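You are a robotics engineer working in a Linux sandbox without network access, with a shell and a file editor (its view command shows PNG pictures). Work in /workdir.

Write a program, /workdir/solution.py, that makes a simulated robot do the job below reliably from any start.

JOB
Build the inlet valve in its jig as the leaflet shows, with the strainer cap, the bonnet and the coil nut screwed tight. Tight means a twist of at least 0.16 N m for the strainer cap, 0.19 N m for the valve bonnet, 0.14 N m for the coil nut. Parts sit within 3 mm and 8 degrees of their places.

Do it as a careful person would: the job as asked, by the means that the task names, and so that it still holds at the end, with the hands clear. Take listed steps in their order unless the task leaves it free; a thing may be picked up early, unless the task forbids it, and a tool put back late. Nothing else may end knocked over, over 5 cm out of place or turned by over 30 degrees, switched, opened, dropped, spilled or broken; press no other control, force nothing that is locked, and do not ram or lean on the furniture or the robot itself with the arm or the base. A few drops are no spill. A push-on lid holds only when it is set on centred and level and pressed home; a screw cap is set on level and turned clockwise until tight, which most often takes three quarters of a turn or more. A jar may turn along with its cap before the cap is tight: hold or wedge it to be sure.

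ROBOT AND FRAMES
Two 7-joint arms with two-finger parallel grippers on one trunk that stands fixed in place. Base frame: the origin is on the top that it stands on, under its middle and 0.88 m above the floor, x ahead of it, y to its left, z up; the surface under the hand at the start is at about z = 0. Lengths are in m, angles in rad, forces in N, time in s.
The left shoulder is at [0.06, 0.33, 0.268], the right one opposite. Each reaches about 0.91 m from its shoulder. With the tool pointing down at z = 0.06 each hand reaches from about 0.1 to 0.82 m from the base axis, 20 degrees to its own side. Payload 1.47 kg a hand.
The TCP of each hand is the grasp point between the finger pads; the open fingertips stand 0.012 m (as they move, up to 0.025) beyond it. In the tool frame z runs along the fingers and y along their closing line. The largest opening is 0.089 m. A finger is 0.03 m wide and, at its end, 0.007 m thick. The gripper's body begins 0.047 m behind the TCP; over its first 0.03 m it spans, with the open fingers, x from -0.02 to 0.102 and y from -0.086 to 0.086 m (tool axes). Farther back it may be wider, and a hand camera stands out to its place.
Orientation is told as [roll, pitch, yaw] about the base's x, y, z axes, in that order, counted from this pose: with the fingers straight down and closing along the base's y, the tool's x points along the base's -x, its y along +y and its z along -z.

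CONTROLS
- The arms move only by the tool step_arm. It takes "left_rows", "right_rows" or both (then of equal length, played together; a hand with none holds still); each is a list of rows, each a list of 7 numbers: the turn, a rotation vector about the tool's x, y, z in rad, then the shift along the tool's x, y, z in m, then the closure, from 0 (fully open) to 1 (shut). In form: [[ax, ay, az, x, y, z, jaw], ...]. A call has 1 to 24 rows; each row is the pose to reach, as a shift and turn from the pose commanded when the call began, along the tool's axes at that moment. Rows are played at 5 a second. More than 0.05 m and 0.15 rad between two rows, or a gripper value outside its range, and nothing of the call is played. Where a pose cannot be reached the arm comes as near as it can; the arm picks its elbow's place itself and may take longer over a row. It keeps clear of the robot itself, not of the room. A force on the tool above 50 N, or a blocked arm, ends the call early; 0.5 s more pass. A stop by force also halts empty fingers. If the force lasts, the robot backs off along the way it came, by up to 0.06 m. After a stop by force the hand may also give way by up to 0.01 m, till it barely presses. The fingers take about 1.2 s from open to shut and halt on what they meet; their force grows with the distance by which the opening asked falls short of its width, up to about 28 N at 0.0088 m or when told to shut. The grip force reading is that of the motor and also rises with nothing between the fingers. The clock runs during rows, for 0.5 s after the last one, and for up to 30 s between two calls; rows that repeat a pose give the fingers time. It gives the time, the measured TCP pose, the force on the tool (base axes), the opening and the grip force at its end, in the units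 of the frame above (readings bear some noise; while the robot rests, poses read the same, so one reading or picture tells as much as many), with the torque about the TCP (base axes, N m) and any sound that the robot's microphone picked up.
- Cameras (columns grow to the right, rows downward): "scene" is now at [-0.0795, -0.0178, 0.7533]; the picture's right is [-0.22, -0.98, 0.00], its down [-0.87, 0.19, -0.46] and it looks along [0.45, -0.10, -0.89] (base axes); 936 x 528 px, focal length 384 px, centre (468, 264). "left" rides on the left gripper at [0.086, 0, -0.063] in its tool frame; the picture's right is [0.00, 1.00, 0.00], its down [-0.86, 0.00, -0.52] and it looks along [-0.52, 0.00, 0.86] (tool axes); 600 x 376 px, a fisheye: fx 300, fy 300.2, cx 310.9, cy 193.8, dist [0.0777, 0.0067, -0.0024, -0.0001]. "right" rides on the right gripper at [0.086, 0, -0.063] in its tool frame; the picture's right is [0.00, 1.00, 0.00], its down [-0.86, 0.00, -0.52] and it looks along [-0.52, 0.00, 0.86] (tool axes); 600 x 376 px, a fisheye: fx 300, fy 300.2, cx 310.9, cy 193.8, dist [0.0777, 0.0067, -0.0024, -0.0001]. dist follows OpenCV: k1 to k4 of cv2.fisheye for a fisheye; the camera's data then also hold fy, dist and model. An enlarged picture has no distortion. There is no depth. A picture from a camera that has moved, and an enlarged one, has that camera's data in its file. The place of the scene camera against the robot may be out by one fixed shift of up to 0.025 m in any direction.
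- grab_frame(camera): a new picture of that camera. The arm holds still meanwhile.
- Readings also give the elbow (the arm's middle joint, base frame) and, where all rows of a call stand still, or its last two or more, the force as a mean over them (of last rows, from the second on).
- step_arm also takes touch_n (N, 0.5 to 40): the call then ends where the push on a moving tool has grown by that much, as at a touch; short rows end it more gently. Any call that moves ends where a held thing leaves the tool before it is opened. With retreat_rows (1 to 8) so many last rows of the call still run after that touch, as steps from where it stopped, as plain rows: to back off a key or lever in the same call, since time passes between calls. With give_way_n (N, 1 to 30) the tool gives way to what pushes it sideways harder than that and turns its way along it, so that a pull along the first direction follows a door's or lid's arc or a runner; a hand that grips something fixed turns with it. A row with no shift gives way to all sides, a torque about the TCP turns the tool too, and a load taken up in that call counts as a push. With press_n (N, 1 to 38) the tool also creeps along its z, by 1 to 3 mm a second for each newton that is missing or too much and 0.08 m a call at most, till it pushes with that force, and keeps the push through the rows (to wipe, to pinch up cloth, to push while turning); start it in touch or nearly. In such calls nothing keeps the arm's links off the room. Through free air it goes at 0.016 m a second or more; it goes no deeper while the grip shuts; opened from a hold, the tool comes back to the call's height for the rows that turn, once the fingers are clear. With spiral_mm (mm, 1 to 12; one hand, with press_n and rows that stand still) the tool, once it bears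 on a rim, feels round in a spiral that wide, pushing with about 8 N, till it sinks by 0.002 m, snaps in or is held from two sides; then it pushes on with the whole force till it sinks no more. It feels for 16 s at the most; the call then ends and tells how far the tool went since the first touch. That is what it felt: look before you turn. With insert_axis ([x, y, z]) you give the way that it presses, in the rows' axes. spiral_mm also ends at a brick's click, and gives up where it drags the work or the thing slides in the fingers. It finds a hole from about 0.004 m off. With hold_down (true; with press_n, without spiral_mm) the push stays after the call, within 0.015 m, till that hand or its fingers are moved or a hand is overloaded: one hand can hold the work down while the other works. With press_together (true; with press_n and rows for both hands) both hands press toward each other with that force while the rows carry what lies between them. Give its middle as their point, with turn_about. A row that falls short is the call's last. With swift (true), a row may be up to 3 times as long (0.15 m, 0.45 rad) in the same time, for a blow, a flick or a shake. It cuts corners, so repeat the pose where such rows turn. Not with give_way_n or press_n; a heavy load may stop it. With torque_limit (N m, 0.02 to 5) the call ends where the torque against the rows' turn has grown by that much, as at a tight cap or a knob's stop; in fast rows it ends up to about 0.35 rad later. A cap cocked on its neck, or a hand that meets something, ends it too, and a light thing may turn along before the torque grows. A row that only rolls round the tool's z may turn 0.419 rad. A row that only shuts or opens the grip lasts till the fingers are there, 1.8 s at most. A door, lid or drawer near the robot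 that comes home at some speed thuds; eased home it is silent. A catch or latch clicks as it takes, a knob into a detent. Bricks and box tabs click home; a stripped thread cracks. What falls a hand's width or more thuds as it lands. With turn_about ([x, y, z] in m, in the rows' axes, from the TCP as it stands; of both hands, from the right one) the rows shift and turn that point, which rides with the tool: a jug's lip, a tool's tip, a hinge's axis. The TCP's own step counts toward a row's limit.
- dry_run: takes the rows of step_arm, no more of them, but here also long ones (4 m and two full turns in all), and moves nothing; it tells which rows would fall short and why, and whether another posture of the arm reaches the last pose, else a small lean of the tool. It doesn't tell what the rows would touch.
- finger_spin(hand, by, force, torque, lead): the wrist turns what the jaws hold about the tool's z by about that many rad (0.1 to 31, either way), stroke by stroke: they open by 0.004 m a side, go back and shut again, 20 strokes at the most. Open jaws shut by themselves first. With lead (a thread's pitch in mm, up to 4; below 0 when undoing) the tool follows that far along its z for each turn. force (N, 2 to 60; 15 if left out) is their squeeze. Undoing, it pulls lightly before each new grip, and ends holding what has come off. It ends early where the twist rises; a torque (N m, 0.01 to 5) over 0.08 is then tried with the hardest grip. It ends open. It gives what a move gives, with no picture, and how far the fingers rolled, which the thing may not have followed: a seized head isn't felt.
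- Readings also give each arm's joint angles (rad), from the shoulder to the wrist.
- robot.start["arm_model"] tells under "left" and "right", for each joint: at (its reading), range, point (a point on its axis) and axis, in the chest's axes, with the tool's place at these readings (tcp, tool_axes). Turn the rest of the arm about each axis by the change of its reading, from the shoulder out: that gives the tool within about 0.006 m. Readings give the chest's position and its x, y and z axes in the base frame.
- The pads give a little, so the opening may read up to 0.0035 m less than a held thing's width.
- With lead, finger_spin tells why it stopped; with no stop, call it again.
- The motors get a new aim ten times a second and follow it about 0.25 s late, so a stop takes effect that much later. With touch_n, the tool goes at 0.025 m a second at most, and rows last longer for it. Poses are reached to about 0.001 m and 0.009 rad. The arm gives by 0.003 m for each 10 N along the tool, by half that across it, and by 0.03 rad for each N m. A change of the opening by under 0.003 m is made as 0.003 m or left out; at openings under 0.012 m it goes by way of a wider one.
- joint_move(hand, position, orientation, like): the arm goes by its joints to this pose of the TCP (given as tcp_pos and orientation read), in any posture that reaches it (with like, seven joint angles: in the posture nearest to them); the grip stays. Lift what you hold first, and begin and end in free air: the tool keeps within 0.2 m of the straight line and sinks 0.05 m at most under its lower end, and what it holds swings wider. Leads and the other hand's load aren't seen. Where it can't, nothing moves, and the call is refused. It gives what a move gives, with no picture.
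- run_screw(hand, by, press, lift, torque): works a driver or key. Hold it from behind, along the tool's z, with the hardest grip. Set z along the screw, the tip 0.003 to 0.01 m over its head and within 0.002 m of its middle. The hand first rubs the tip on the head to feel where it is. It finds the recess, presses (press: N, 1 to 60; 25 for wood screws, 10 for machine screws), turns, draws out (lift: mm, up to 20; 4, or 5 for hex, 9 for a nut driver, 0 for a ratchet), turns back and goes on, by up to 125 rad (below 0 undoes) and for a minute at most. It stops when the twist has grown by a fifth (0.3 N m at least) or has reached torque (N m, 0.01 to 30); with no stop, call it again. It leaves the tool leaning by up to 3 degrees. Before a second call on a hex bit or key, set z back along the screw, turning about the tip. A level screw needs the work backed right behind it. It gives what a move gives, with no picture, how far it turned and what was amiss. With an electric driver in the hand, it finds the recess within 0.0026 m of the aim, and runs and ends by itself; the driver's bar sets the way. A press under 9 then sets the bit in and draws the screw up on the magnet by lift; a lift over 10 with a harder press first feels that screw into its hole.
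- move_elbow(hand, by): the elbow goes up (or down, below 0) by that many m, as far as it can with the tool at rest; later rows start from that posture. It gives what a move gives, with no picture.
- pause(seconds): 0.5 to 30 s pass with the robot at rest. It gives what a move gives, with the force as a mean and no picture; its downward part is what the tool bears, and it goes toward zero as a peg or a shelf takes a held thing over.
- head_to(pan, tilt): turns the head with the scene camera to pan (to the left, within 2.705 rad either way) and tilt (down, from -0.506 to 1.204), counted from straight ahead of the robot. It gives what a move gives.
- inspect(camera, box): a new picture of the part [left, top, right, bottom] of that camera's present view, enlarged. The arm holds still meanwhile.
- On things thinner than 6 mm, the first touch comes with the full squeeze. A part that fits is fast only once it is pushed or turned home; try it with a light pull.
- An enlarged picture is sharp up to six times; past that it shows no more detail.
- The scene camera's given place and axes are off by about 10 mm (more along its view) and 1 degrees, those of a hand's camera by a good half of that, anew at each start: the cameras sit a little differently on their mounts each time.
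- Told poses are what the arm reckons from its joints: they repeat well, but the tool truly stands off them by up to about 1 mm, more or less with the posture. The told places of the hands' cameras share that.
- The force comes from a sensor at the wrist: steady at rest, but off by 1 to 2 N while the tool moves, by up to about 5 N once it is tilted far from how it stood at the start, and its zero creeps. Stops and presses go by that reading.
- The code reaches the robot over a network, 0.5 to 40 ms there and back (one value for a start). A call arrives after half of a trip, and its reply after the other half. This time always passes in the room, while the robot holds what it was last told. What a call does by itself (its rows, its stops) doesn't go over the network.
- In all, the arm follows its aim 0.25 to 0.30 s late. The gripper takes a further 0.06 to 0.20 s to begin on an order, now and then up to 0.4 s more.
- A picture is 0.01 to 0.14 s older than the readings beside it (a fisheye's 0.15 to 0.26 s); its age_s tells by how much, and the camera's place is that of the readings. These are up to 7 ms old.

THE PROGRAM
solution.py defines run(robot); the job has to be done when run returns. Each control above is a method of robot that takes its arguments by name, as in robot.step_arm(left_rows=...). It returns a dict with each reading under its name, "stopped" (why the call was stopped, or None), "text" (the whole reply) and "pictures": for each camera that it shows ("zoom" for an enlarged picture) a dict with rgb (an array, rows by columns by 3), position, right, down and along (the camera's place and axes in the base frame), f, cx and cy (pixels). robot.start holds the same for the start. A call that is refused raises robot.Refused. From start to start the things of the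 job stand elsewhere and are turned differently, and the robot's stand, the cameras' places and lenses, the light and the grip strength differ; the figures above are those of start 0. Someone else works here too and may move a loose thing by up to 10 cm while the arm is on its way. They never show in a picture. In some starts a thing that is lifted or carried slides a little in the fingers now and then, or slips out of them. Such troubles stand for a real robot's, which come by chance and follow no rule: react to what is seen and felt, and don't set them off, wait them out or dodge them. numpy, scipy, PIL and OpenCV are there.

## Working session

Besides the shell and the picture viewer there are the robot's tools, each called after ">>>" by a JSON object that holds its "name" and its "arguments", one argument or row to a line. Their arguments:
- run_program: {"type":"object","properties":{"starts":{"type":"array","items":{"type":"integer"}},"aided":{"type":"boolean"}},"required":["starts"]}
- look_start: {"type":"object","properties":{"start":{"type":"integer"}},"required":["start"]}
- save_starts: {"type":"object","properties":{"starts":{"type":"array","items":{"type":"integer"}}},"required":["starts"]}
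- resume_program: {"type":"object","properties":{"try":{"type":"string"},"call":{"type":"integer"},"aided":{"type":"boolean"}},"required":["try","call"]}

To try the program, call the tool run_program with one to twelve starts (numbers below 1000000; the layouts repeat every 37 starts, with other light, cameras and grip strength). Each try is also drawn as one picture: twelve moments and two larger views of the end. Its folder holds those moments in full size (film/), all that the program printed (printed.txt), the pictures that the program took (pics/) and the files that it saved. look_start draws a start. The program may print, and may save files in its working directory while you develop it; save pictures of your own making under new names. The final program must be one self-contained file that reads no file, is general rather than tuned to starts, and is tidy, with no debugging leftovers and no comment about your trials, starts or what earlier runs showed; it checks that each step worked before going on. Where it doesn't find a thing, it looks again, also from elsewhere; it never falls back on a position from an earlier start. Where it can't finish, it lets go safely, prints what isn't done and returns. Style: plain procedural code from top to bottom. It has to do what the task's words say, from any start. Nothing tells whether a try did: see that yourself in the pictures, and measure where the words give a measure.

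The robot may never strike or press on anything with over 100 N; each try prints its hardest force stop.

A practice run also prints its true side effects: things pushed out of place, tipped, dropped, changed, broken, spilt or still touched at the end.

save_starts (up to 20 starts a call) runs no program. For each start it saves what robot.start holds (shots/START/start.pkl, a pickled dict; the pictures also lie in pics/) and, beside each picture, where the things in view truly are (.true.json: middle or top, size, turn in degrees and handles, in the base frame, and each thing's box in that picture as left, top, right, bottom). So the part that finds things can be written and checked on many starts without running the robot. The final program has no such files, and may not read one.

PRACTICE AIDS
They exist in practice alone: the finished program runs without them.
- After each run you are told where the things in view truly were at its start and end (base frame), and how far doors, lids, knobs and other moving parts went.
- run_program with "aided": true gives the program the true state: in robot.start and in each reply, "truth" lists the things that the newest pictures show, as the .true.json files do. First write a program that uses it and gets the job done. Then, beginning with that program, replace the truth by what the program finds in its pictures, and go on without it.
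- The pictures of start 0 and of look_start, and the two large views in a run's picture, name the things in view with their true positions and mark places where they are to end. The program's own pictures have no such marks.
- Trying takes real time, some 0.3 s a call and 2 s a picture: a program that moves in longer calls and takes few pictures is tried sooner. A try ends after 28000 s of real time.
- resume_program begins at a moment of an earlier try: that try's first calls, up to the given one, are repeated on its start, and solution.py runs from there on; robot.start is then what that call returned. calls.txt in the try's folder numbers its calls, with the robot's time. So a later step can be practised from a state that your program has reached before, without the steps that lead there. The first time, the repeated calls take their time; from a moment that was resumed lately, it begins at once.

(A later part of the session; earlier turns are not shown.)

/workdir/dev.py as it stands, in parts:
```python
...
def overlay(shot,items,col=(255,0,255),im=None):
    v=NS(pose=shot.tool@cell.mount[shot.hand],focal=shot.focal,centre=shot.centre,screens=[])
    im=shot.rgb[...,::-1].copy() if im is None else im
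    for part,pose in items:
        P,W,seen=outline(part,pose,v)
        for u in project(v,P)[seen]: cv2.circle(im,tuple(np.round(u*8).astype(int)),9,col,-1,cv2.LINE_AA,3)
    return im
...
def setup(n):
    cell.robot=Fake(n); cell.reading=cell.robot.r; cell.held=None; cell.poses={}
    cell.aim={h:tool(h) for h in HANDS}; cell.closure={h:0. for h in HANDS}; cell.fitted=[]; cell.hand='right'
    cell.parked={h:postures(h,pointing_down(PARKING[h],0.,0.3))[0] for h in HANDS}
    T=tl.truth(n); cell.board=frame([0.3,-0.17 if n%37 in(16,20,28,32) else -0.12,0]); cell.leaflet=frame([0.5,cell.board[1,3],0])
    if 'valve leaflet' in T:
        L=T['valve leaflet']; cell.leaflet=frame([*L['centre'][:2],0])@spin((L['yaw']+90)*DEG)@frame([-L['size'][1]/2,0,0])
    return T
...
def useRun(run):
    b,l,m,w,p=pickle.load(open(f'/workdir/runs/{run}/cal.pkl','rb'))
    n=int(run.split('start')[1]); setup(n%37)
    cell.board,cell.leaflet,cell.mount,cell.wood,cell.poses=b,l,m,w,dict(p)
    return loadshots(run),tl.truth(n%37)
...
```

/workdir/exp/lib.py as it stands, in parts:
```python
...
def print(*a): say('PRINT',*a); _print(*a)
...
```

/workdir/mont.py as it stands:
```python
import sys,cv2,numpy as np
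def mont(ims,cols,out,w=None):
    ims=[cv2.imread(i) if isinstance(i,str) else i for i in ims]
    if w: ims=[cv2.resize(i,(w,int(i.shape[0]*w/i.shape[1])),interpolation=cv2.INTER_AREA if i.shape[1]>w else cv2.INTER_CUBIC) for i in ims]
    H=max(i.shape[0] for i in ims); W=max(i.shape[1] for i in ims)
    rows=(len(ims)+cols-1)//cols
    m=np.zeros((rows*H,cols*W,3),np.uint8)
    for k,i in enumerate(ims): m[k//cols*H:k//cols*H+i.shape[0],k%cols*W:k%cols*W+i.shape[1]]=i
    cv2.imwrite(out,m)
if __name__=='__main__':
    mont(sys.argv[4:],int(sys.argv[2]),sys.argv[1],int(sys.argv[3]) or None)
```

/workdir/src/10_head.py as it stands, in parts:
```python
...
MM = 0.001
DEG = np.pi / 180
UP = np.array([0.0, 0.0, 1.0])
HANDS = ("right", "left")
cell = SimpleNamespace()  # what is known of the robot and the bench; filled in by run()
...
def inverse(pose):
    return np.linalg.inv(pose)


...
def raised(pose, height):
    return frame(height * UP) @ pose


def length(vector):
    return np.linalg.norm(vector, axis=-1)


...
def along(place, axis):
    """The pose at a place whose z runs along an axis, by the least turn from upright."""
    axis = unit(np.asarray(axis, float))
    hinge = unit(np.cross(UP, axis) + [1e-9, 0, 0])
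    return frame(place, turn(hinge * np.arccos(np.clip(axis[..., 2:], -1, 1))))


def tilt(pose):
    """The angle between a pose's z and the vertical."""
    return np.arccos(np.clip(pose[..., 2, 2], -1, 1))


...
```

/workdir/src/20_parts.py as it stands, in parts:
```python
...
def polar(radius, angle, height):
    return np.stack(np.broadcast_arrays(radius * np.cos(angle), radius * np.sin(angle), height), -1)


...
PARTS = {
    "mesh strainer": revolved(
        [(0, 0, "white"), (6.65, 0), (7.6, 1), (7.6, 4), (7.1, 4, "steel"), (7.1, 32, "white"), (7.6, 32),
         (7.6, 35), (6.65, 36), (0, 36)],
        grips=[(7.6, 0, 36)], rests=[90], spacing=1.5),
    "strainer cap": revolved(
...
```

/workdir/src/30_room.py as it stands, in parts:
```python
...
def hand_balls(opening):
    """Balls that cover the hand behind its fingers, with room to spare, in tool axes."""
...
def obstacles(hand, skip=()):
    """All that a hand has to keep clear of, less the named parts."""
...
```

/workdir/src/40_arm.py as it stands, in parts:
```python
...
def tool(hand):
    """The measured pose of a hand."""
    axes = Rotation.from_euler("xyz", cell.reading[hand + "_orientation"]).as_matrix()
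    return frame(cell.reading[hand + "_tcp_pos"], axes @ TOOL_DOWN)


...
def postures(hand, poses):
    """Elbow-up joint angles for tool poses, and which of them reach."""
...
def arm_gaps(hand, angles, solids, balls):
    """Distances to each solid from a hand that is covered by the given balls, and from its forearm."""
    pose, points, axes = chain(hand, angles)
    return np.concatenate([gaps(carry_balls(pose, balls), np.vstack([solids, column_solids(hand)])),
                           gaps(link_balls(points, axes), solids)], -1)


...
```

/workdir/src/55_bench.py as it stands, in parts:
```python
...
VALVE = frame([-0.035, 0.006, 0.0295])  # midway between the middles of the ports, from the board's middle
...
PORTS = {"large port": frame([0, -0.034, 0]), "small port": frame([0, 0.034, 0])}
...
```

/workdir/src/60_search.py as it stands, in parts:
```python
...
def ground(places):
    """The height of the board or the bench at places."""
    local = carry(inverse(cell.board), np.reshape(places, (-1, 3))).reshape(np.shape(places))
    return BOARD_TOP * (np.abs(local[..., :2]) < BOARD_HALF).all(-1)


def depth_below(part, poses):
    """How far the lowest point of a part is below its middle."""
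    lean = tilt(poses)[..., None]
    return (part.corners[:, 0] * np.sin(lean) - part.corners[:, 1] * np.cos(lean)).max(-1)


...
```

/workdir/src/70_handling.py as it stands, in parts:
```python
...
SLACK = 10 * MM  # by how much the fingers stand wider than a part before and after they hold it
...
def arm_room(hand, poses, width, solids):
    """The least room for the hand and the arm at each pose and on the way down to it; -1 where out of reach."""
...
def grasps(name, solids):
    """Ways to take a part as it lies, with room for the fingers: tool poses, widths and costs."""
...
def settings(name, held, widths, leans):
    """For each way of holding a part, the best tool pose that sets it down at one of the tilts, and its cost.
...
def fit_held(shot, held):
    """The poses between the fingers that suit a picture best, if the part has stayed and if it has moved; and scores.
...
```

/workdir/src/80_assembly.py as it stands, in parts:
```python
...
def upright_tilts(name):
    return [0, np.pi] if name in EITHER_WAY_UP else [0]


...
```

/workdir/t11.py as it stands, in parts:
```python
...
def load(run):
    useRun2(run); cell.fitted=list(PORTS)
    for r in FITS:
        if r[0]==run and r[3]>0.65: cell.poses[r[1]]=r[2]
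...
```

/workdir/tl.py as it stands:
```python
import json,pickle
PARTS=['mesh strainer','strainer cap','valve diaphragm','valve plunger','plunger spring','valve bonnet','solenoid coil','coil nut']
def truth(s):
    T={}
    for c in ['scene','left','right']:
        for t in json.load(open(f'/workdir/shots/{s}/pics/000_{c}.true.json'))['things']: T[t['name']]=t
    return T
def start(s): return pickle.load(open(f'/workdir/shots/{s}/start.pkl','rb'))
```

View /workdir/pics/a.png

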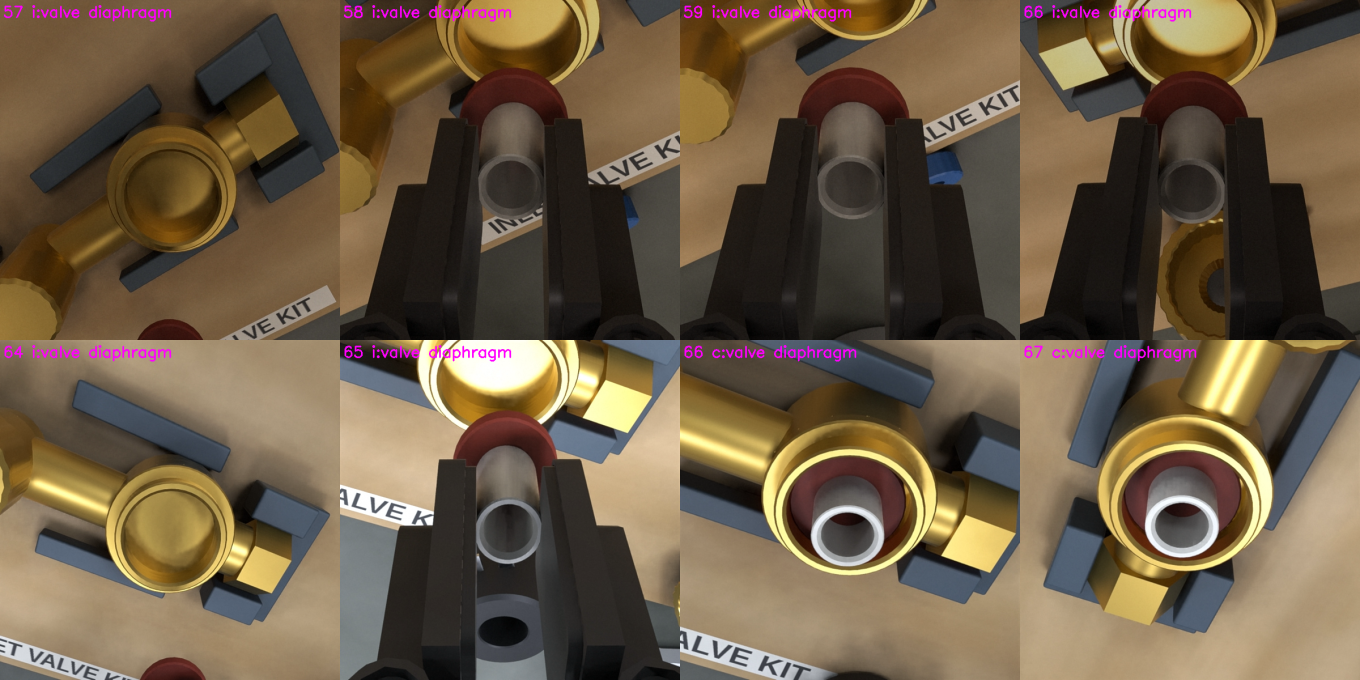

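```bash
cd /workdir && for s in 1110 1111 1113 1114 1116 1118 1119 1121; do awk '/===== valve diaphragm/,/===== valve plunger/' runs/028_start$s/log.txt | sed 's/  */ /g' | grep -E "sight large|touch_n" | tail -2 | sed 's/step_arm.*TOUCH//' | cut -c1-130 | tr '\n' ' '; python3 -c "
import pickle
c=pickle.load(open('runs/028_start$s/cal.pkl','rb'))[4]; print((c['large port'][:3,3]*1e3).round(1))"; done
```

```text
[ 504.4] sight large port True moved [ 0.7315 0.2685 -0. ]  [ 513.8]  xyz [ 265.5 -148.2 75.3] F [0.0, -0.5, 0.4] T [0.08, 0.0, 0.0] w 13.7 [ 265.1 -147.9   30.2]
[ 434.6] sight large port True moved [0.809 0.0134 0. ]  [ 443.9]  xyz [ 265.5 -147.8 74.6] F [-0.4, -0.1, 0.7] T [0.01, -0.03, -0.01] w 12.0 [ 264.8 -148.    29.4]
[ 517.4] sight large port True moved [0.0311 0.8849 0. ]  [ 526.5]  xyz [ 265. -147.3 75.2] F [0.9, -0.1, 0.1] T [0.0, 0.12, 0.0] w 14.0 [ 265.  -146.8   28.8]
[ 772.5] sight large port True moved [-0.3738 -0.7282 0. ]  [ 782.3]  xyz [ 265.1 -148.8 75.1] F [0.0, 0.4, 0.5] T [-0.05, 0.0, 0.01] w 12.3 [ 264.7 -148.    28.6]
[ 530.6] sight large port True moved [ 0.6999 -0.3845 0. ]  [ 537.4]  xyz [ 266.4 -148.4 84.3] F [0.5, -1.2, -0.5] T [0.21, 0.09, 0.01] w 13.7 [ 265.7 -148.5   29.5]
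[ 432.5] sight large port True moved [ 0.2531 -1.713 0. ]  [ 441.6]  xyz [ 265.7 -150.1 75.7] F [0.2, 0.2, -0.6] T [-0.04, 0.03, 0.0] w 12.4 [ 265.2 -148.6   29.5]
[ 431.6] sight large port True moved [-0.409 -0.6971 -0. ]  [ 440.8]  xyz [ 265.2 -148.9 75. ] F [-0.1, -0.1, 0.6] T [0.02, -0.04, 0.0] w 13.5 [ 264.3 -148.5   30.1]
[ 434.9] sight large port True moved [-0.206 -0.4118 0. ]  [ 444.2]  xyz [ 264.4 -147.6 75.7] F [0.1, -0.2, 0.9] T [0.0, 0.05, 0.01] w 12.8 [ 264.7 -148.6   29.7]
```

```bash
cd /workdir && cat > t14.py <<'E'
from dev import *
ims=[]
for run in sys.argv[2:]:
    S,T=useRun(run)
    for i,s in enumerate(S):
        if s.held and length((s.tool@s.held.pose)[:3,3]-s.target)<0.002:
            h=s.held; s.tool=np.diag([1,min((s.width+0.5*MM)/h.width,1),1,1])
            if sys.argv[1]!='slid' and sys.argv[1] not in h.name: continue
            a,b,sa,sb=fit_held(s,h)
            if sys.argv[1]=='slid' and sb<sa+0.08: continue
            im=overlay(s,[(PARTS[h.name],a)]); im=overlay(s,[(PARTS[h.name],b)],(0,255,0),im)[100:500,100:500].copy()
            cv2.putText(im,f'{run[-4:]} {i} {sa:.2f} {sb:.2f}',(5,25),0,0.8,(0,255,255),2); ims.append(im)
mont(ims[:8],4,'pics/a.png',350)
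E
python3 t14.py slid 028_start1111 028_start1113 028_start1114 028_start1118 028_start1119
```

```text
(no output)
```

View /workdir/pics/a.png

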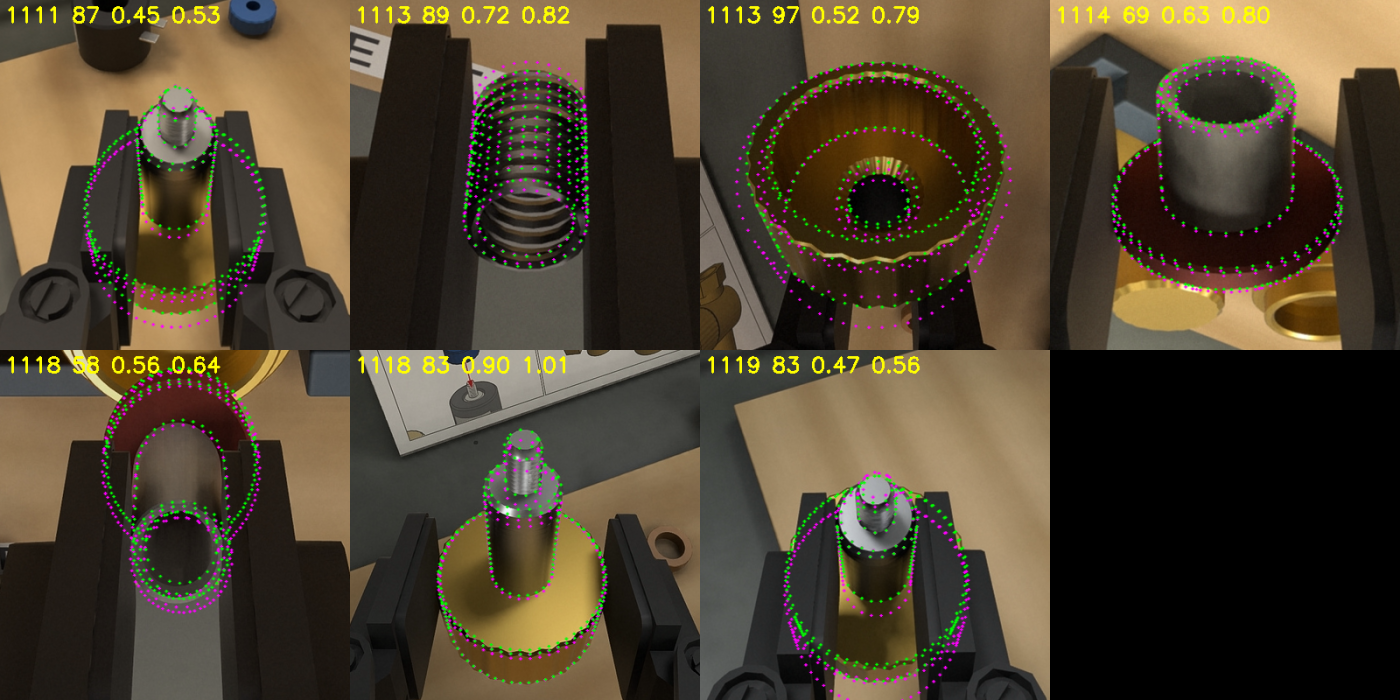

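```bash
cd /workdir && cat t11.py; python3 - <<'E'
import pickle
F=pickle.load(open('fits.pkl','rb')); print(type(F), list(F.keys())[:40] if isinstance(F,dict) else len(F))
import tl
print(tl.truth(7)['mesh strainer']); print(tl.truth(7)['valve bonnet'])
E
```

```text
from dev import *
from multiprocessing import Pool
cv2.setNumThreads(1)
FITS=pickle.load(open('fits.pkl','rb'))
def pitch_of(T): return np.arctan2(T[2,0],-T[2,2])/DEG
def load(run):
    useRun2(run); cell.fitted=list(PORTS)
    for r in FITS:
        if r[0]==run and r[3]>0.65: cell.poses[r[1]]=r[2]
def job(run):
    load(run); out=[]
    for name in STEPS:
        if name not in cell.poses: continue
        t=time.time(); P=cell.poses[name]
        if name in EITHER_WAY_UP and tilt(P)>90*DEG: P=cell.poses[name]=P@frame(axes=turn([np.pi,0,0]))
        ready=top_grasps(name) if tilt(P)<4*DEG else []
        if ready:
            if ready[0].cost>0.6: out.append(f"{run} {name} top {ready[0].hand} cost {ready[0].cost:.2f} {time.time()-t:.1f}s")
        else:
            s=f"{run} L{int(run[9:])%37} {name} at {P[:3,3]} tilt {tilt(P)/DEG:.0f} az {np.arctan2(P[1,2],P[0,2])/DEG:.0f}: "
            for _ in range(3):
                P=cell.poses[name]
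                try: m=next_move(name)
                except Trouble: s+='NONE'; break
                H=inverse(m.grasp)@P; Q=cell.poses[name]=m.place@H
                s+=f"| {m.hand} w{m.width*1e3:.0f} pick {pitch_of(m.grasp):.0f} place {pitch_of(m.place):.0f} rest {tilt(Q)/DEG:.0f} cost {m.cost:.2f} "
                if abs(tilt(Q)-np.pi/2)>1: break
            out.append(s+f" {time.time()-t:.1f}s")
        cell.poses[name]=seat(name) if STEPS[name][0] in cell.poses else P; cell.fitted.append(name)
    return out
if __name__=='__main__':
    for o in Pool(2).map(job,R14): print('\n'.join(o))
<class 'list'> 93
{'name': 'mesh strainer', 'centre': [0.41, 0.148, 0.008], 'size': [0.015, 0.015, 0.036], 'yaw': -32.0, 'tilt': 90, 'foot_top_z': [-0.003, 0.018], 'box': [552, 136, 568, 155]}
{'name': 'valve bonnet', 'centre': [0.406, -0.33, 0.029], 'size': [0.05, 0.05, 0.071], 'yaw': -176.0, 'tilt': 113, 'foot_top_z': [-0.008, 0.066], 'box': [275, 112, 312, 164]}
```

```bash
cd /workdir && cat > t18.py <<'E'
from dev import *
def pitch_of(T): return np.arctan2(T[2,0],-T[2,2])/DEG
def rest(name,x,y,lean,az):
    P=along([x,y,0],polar(np.sin(lean*DEG),az*DEG,np.cos(lean*DEG)))
    return raised(P,ground(P[:3,3])+depth_below(PARTS[name],P))
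def scene(n):
    T=setup(n); cell.fitted=list(PORTS); cell.poses.update({k:cell.board@VALVE@v for k,v in PORTS.items()}); return T
def why(name):
    P=cell.poses[name]; sol=obstacles('right',[name])
    tools,widths,costs=grasps(name,sol); print(name,P[:3,3],'grasps',len(tools))
    if not len(tools): return
    held=inverse(tools)@P; sc=settings(name,held,widths,upright_tilts(name))[1]; sl=settings(name,held,widths,PARTS[name].rests[:1])[1]
    key=np.c_[tools[:,:3,2],tools[:,:3,0],widths].round(2)+0.0; o=(costs+np.minimum(sc,5)).argsort(); o=o[np.unique(key[o],axis=0,return_index=True)[1]]
    for w in np.unique(widths):
      for sgn in (1,-1):
        k=[i for i in o if widths[i]==w and np.sign(tools[i,:3,1]@np.cross(UP,P[:3,2]))==sgn]; k.sort(key=lambda i:pitch_of(tools[i]))
        if not k: continue
        s=f' w{w*1e3:.0f} s{sgn:+d} '
        for h in HANDS:
            solids=obstacles(h,[name]); r=arm_room(h,tools[k],w,solids)
            q,ok=postures(h,tools[k]); g=arm_gaps(h,q,solids,hand_balls(w+SLACK))
            print(s,h[0],' '.join(f"{pitch_of(tools[i]):.0f}{'U' if sc[i]<9 else 'L' if sl[i]<9 else '-'}:"+(f"{x*1e3:.0f}" if x>0.002 else 'ik' if not a else f"#{gg.argmin()%(len(solids)+2)}{'f' if gg.argmin()>len(solids)+1 else ''}") for i,x,a,gg in zip(k,r,ok,g)))
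if __name__=='__main__':
    for n,name,x,y,lean,az in [(6,'valve bonnet',.198,-.306,113,-82),(7,'valve bonnet',.4055,-.33,113,4),(7,'mesh strainer',.41,.148,90,58),(23,'plunger spring',.2186,-.369,90,None),(35,'plunger spring',.312,-.388,90,None)]:
        T=scene(n)
        for r in pickle.load(open('fits.pkl','rb')):
            if int(r[0][9:])%37==n and r[1]==name: az=np.arctan2(r[2][1,2],r[2][0,2])/DEG; print('fit az',az,tilt(r[2])/DEG)
        cell.poses[name]=rest(name,x,y,lean,az); why(name)
E
python3 t18.py
```

```text
valve bonnet [ 0.198  -0.306   0.0291] grasps 5772
 w18 s+1  r -30L:ik -25L:ik -20L:ik -15L:ik -10L:ik -5L:ik 0L:ik 5L:ik 10L:ik 15L:ik 20L:ik 25L:ik 30L:ik 35L:ik 40L:#12 45U:#12 50U:#12 55U:ik 60U:ik 65U:ik 70U:ik
 w18 s+1  l -30L:#21 -25L:#21 -20L:ik -15L:ik -10L:ik -5L:ik 0L:ik 5L:ik 10L:ik 15L:ik 20L:ik 25L:ik 30L:ik 35L:ik 40L:ik 45U:ik 50U:ik 55U:ik 60U:ik 65U:ik 70U:ik
 w18 s-1  r -45U:#12 -40U:#12 -35U:ik -30U:ik -25U:ik -20U:ik -15U:ik -10U:ik -5L:ik 0L:ik 5L:ik 10L:ik 15L:ik 20L:ik 25L:ik 30L:ik
 w18 s-1  l -45U:ik -40U:ik -35U:ik -30U:ik -25U:ik -20U:ik -15U:ik -10U:ik -5L:#23f 0L:#23f 5L:#23 10L:#23 15L:#21 20L:#21 25L:#21 30L:#21
 w50 s+1  r -45-:#0 -40-:#0 -35L:ik -30L:ik -25L:ik -20L:ik -15L:ik -10L:ik -5L:ik 0L:ik 5L:ik 10L:ik 15L:ik 20L:ik 25L:ik 30L:ik 35L:ik 40L:ik 45L:#31 50L:#12 55U:ik 60U:ik 65U:ik 70U:ik
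 w50 s+1  l -45-:ik -40-:ik -35L:ik -30L:#20 -25L:#20 -20L:ik -15L:ik -10L:ik -5L:ik 0L:ik 5L:ik 10L:ik 15L:ik 20L:ik 25L:ik 30L:ik 35L:ik 40L:ik 45L:ik 50L:ik 55U:ik 60U:ik 65U:ik 70U:ik
 w50 s-1  r -45U:#12 -40U:ik -35U:ik -30U:ik -25U:ik -20L:ik -15L:ik -10L:ik -5L:ik 0L:ik 5L:ik 10L:ik 15L:ik 20L:ik 25L:ik 30L:ik 35L:ik 40L:8 45L:12 50L:#31 55L:ik 60L:ik 65L:ik 70-:ik
 w50 s-1  l -45U:ik -40U:ik -35U:ik -30U:ik -25U:ik -20L:ik -15L:#23f -10L:#23f -5L:#23f 0L:#23 5L:#23 10L:#21 15L:#21 20L:#20 25L:#20 30L:#20 35L:#20 40L:8 45L:12 50L:14 55L:17 60L:15 65L:#2f 70-:#2f
fit az -175.44300252032306 112.99999998863991
valve bonnet [ 0.4055 -0.33    0.0291] grasps 5831
 w18 s+1  r -30L:#6f -25L:#6f -20L:#6f -15L:#6f -10L:#6f -5L:#6f 0L:#6f 5L:#6f 10L:#8f 15L:5 20L:4 25L:ik 30L:ik 35L:ik 40L:ik 45U:ik 50U:ik 55U:ik 60U:ik 65U:ik 70U:ik
 w18 s+1  l -30L:ik -25L:ik -20L:ik -15L:ik -10L:ik -5L:ik 0L:ik 5L:ik 10L:ik 15L:#6 20L:4 25L:#6 30L:#6 35L:#22f 40L:#22f 45U:#21 50U:#21 55U:#21 60U:#21f 65U:#21f 70U:#21f
 w18 s-1  r -45U:ik -40U:ik -35U:ik -30U:ik -25U:ik -20U:ik -15U:#6 -10U:ik -5L:ik 0L:ik 5L:ik 10L:ik 15L:ik 20L:ik 25L:ik 30L:ik
 w18 s-1  l -45U:#21 -40U:#0 -35U:#0 -30U:#6 -25U:#6 -20U:4 -15U:5 -10U:ik -5L:ik 0L:ik 5L:ik 10L:ik 15L:ik 20L:ik 25L:ik 30L:ik
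 w50 s+1  r -45-:#6f -40-:#6f -35L:#6f -30L:#6f -25L:#6f -20L:#6f -15L:#6f -10L:#6f -5L:#6f 0L:#6f 5L:#6f 10L:#6f 15L:#6f 20L:4 25L:3 30L:#6 35L:#10 40L:ik 45L:#8f 50L:#8f 55U:ik 60U:ik 65U:ik 70U:ik
 w50 s+1  l -45-:ik -40-:ik -35L:ik -30L:ik -25L:ik -20L:ik -15L:ik -10L:ik -5L:ik 0L:ik 5L:ik 10L:ik 15L:ik 20L:#6 25L:3 30L:3 35L:3 40L:#10 45L:#10 50L:#21 55U:#21 60U:#21 65U:#22f 70U:#22f
 w50 s-1  r -45U:ik -40U:ik -35U:ik -30U:ik -25U:ik -20L:#6 -15L:#6f -10L:ik -5L:ik 0L:ik 5L:ik 10L:ik 15L:ik 20L:ik 25L:ik 30L:ik 35L:ik 40L:ik 45L:ik 50L:ik 55L:ik 60L:ik 65L:ik 70-:ik
 w50 s-1  l -45U:#0 -40U:#0 -35U:#6 -30U:#6 -25U:#6 -20L:#6 -15L:ik -10L:ik -5L:ik 0L:ik 5L:ik 10L:ik 15L:ik 20L:ik 25L:ik 30L:ik 35L:ik 40L:ik 45L:ik 50L:ik 55L:ik 60L:ik 65L:ik 70-:ik
fit az 58.3350218266198 90.0000000023701
mesh strainer [0.41   0.148  0.0076] grasps 0
fit az -78.04293216878128 89.99999999468213
plunger spring [ 0.2186 -0.369   0.0059] grasps 18
 w12 s+1  r -20L:ik -15L:ik -10L:ik -5L:ik 0L:ik 5L:ik
 w12 s+1  l -20L:ik -15L:ik -10L:ik -5L:ik 0L:ik 5L:ik
 w12 s-1  r -5L:ik 0L:ik 5L:ik 10L:ik 15L:ik 20L:ik
 w12 s-1  l -5L:ik 0L:ik 5L:#21f 10L:#21f 15L:#21f 20L:#21f
fit az 91.60043169369797 89.99999996188247
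plunger spring [ 0.312  -0.388   0.0059] grasps 32
 w12 s+1  r -25L:#8 -10L:#8 -5L:#6 0L:#6 5L:#6 50L:13 60L:#0 65U:ik 70U:ik
 w12 s+1  l -25L:ik -10L:ik -5L:ik 0L:ik 5L:ik 50L:13 60L:7 65U:#0 70U:#0
 w12 s-1  r -5L:#6 0L:#6 5L:#6 10L:#8 25L:#8
 w12 s-1  l -5L:ik 0L:ik 5L:ik 10L:ik 25L:ik
```

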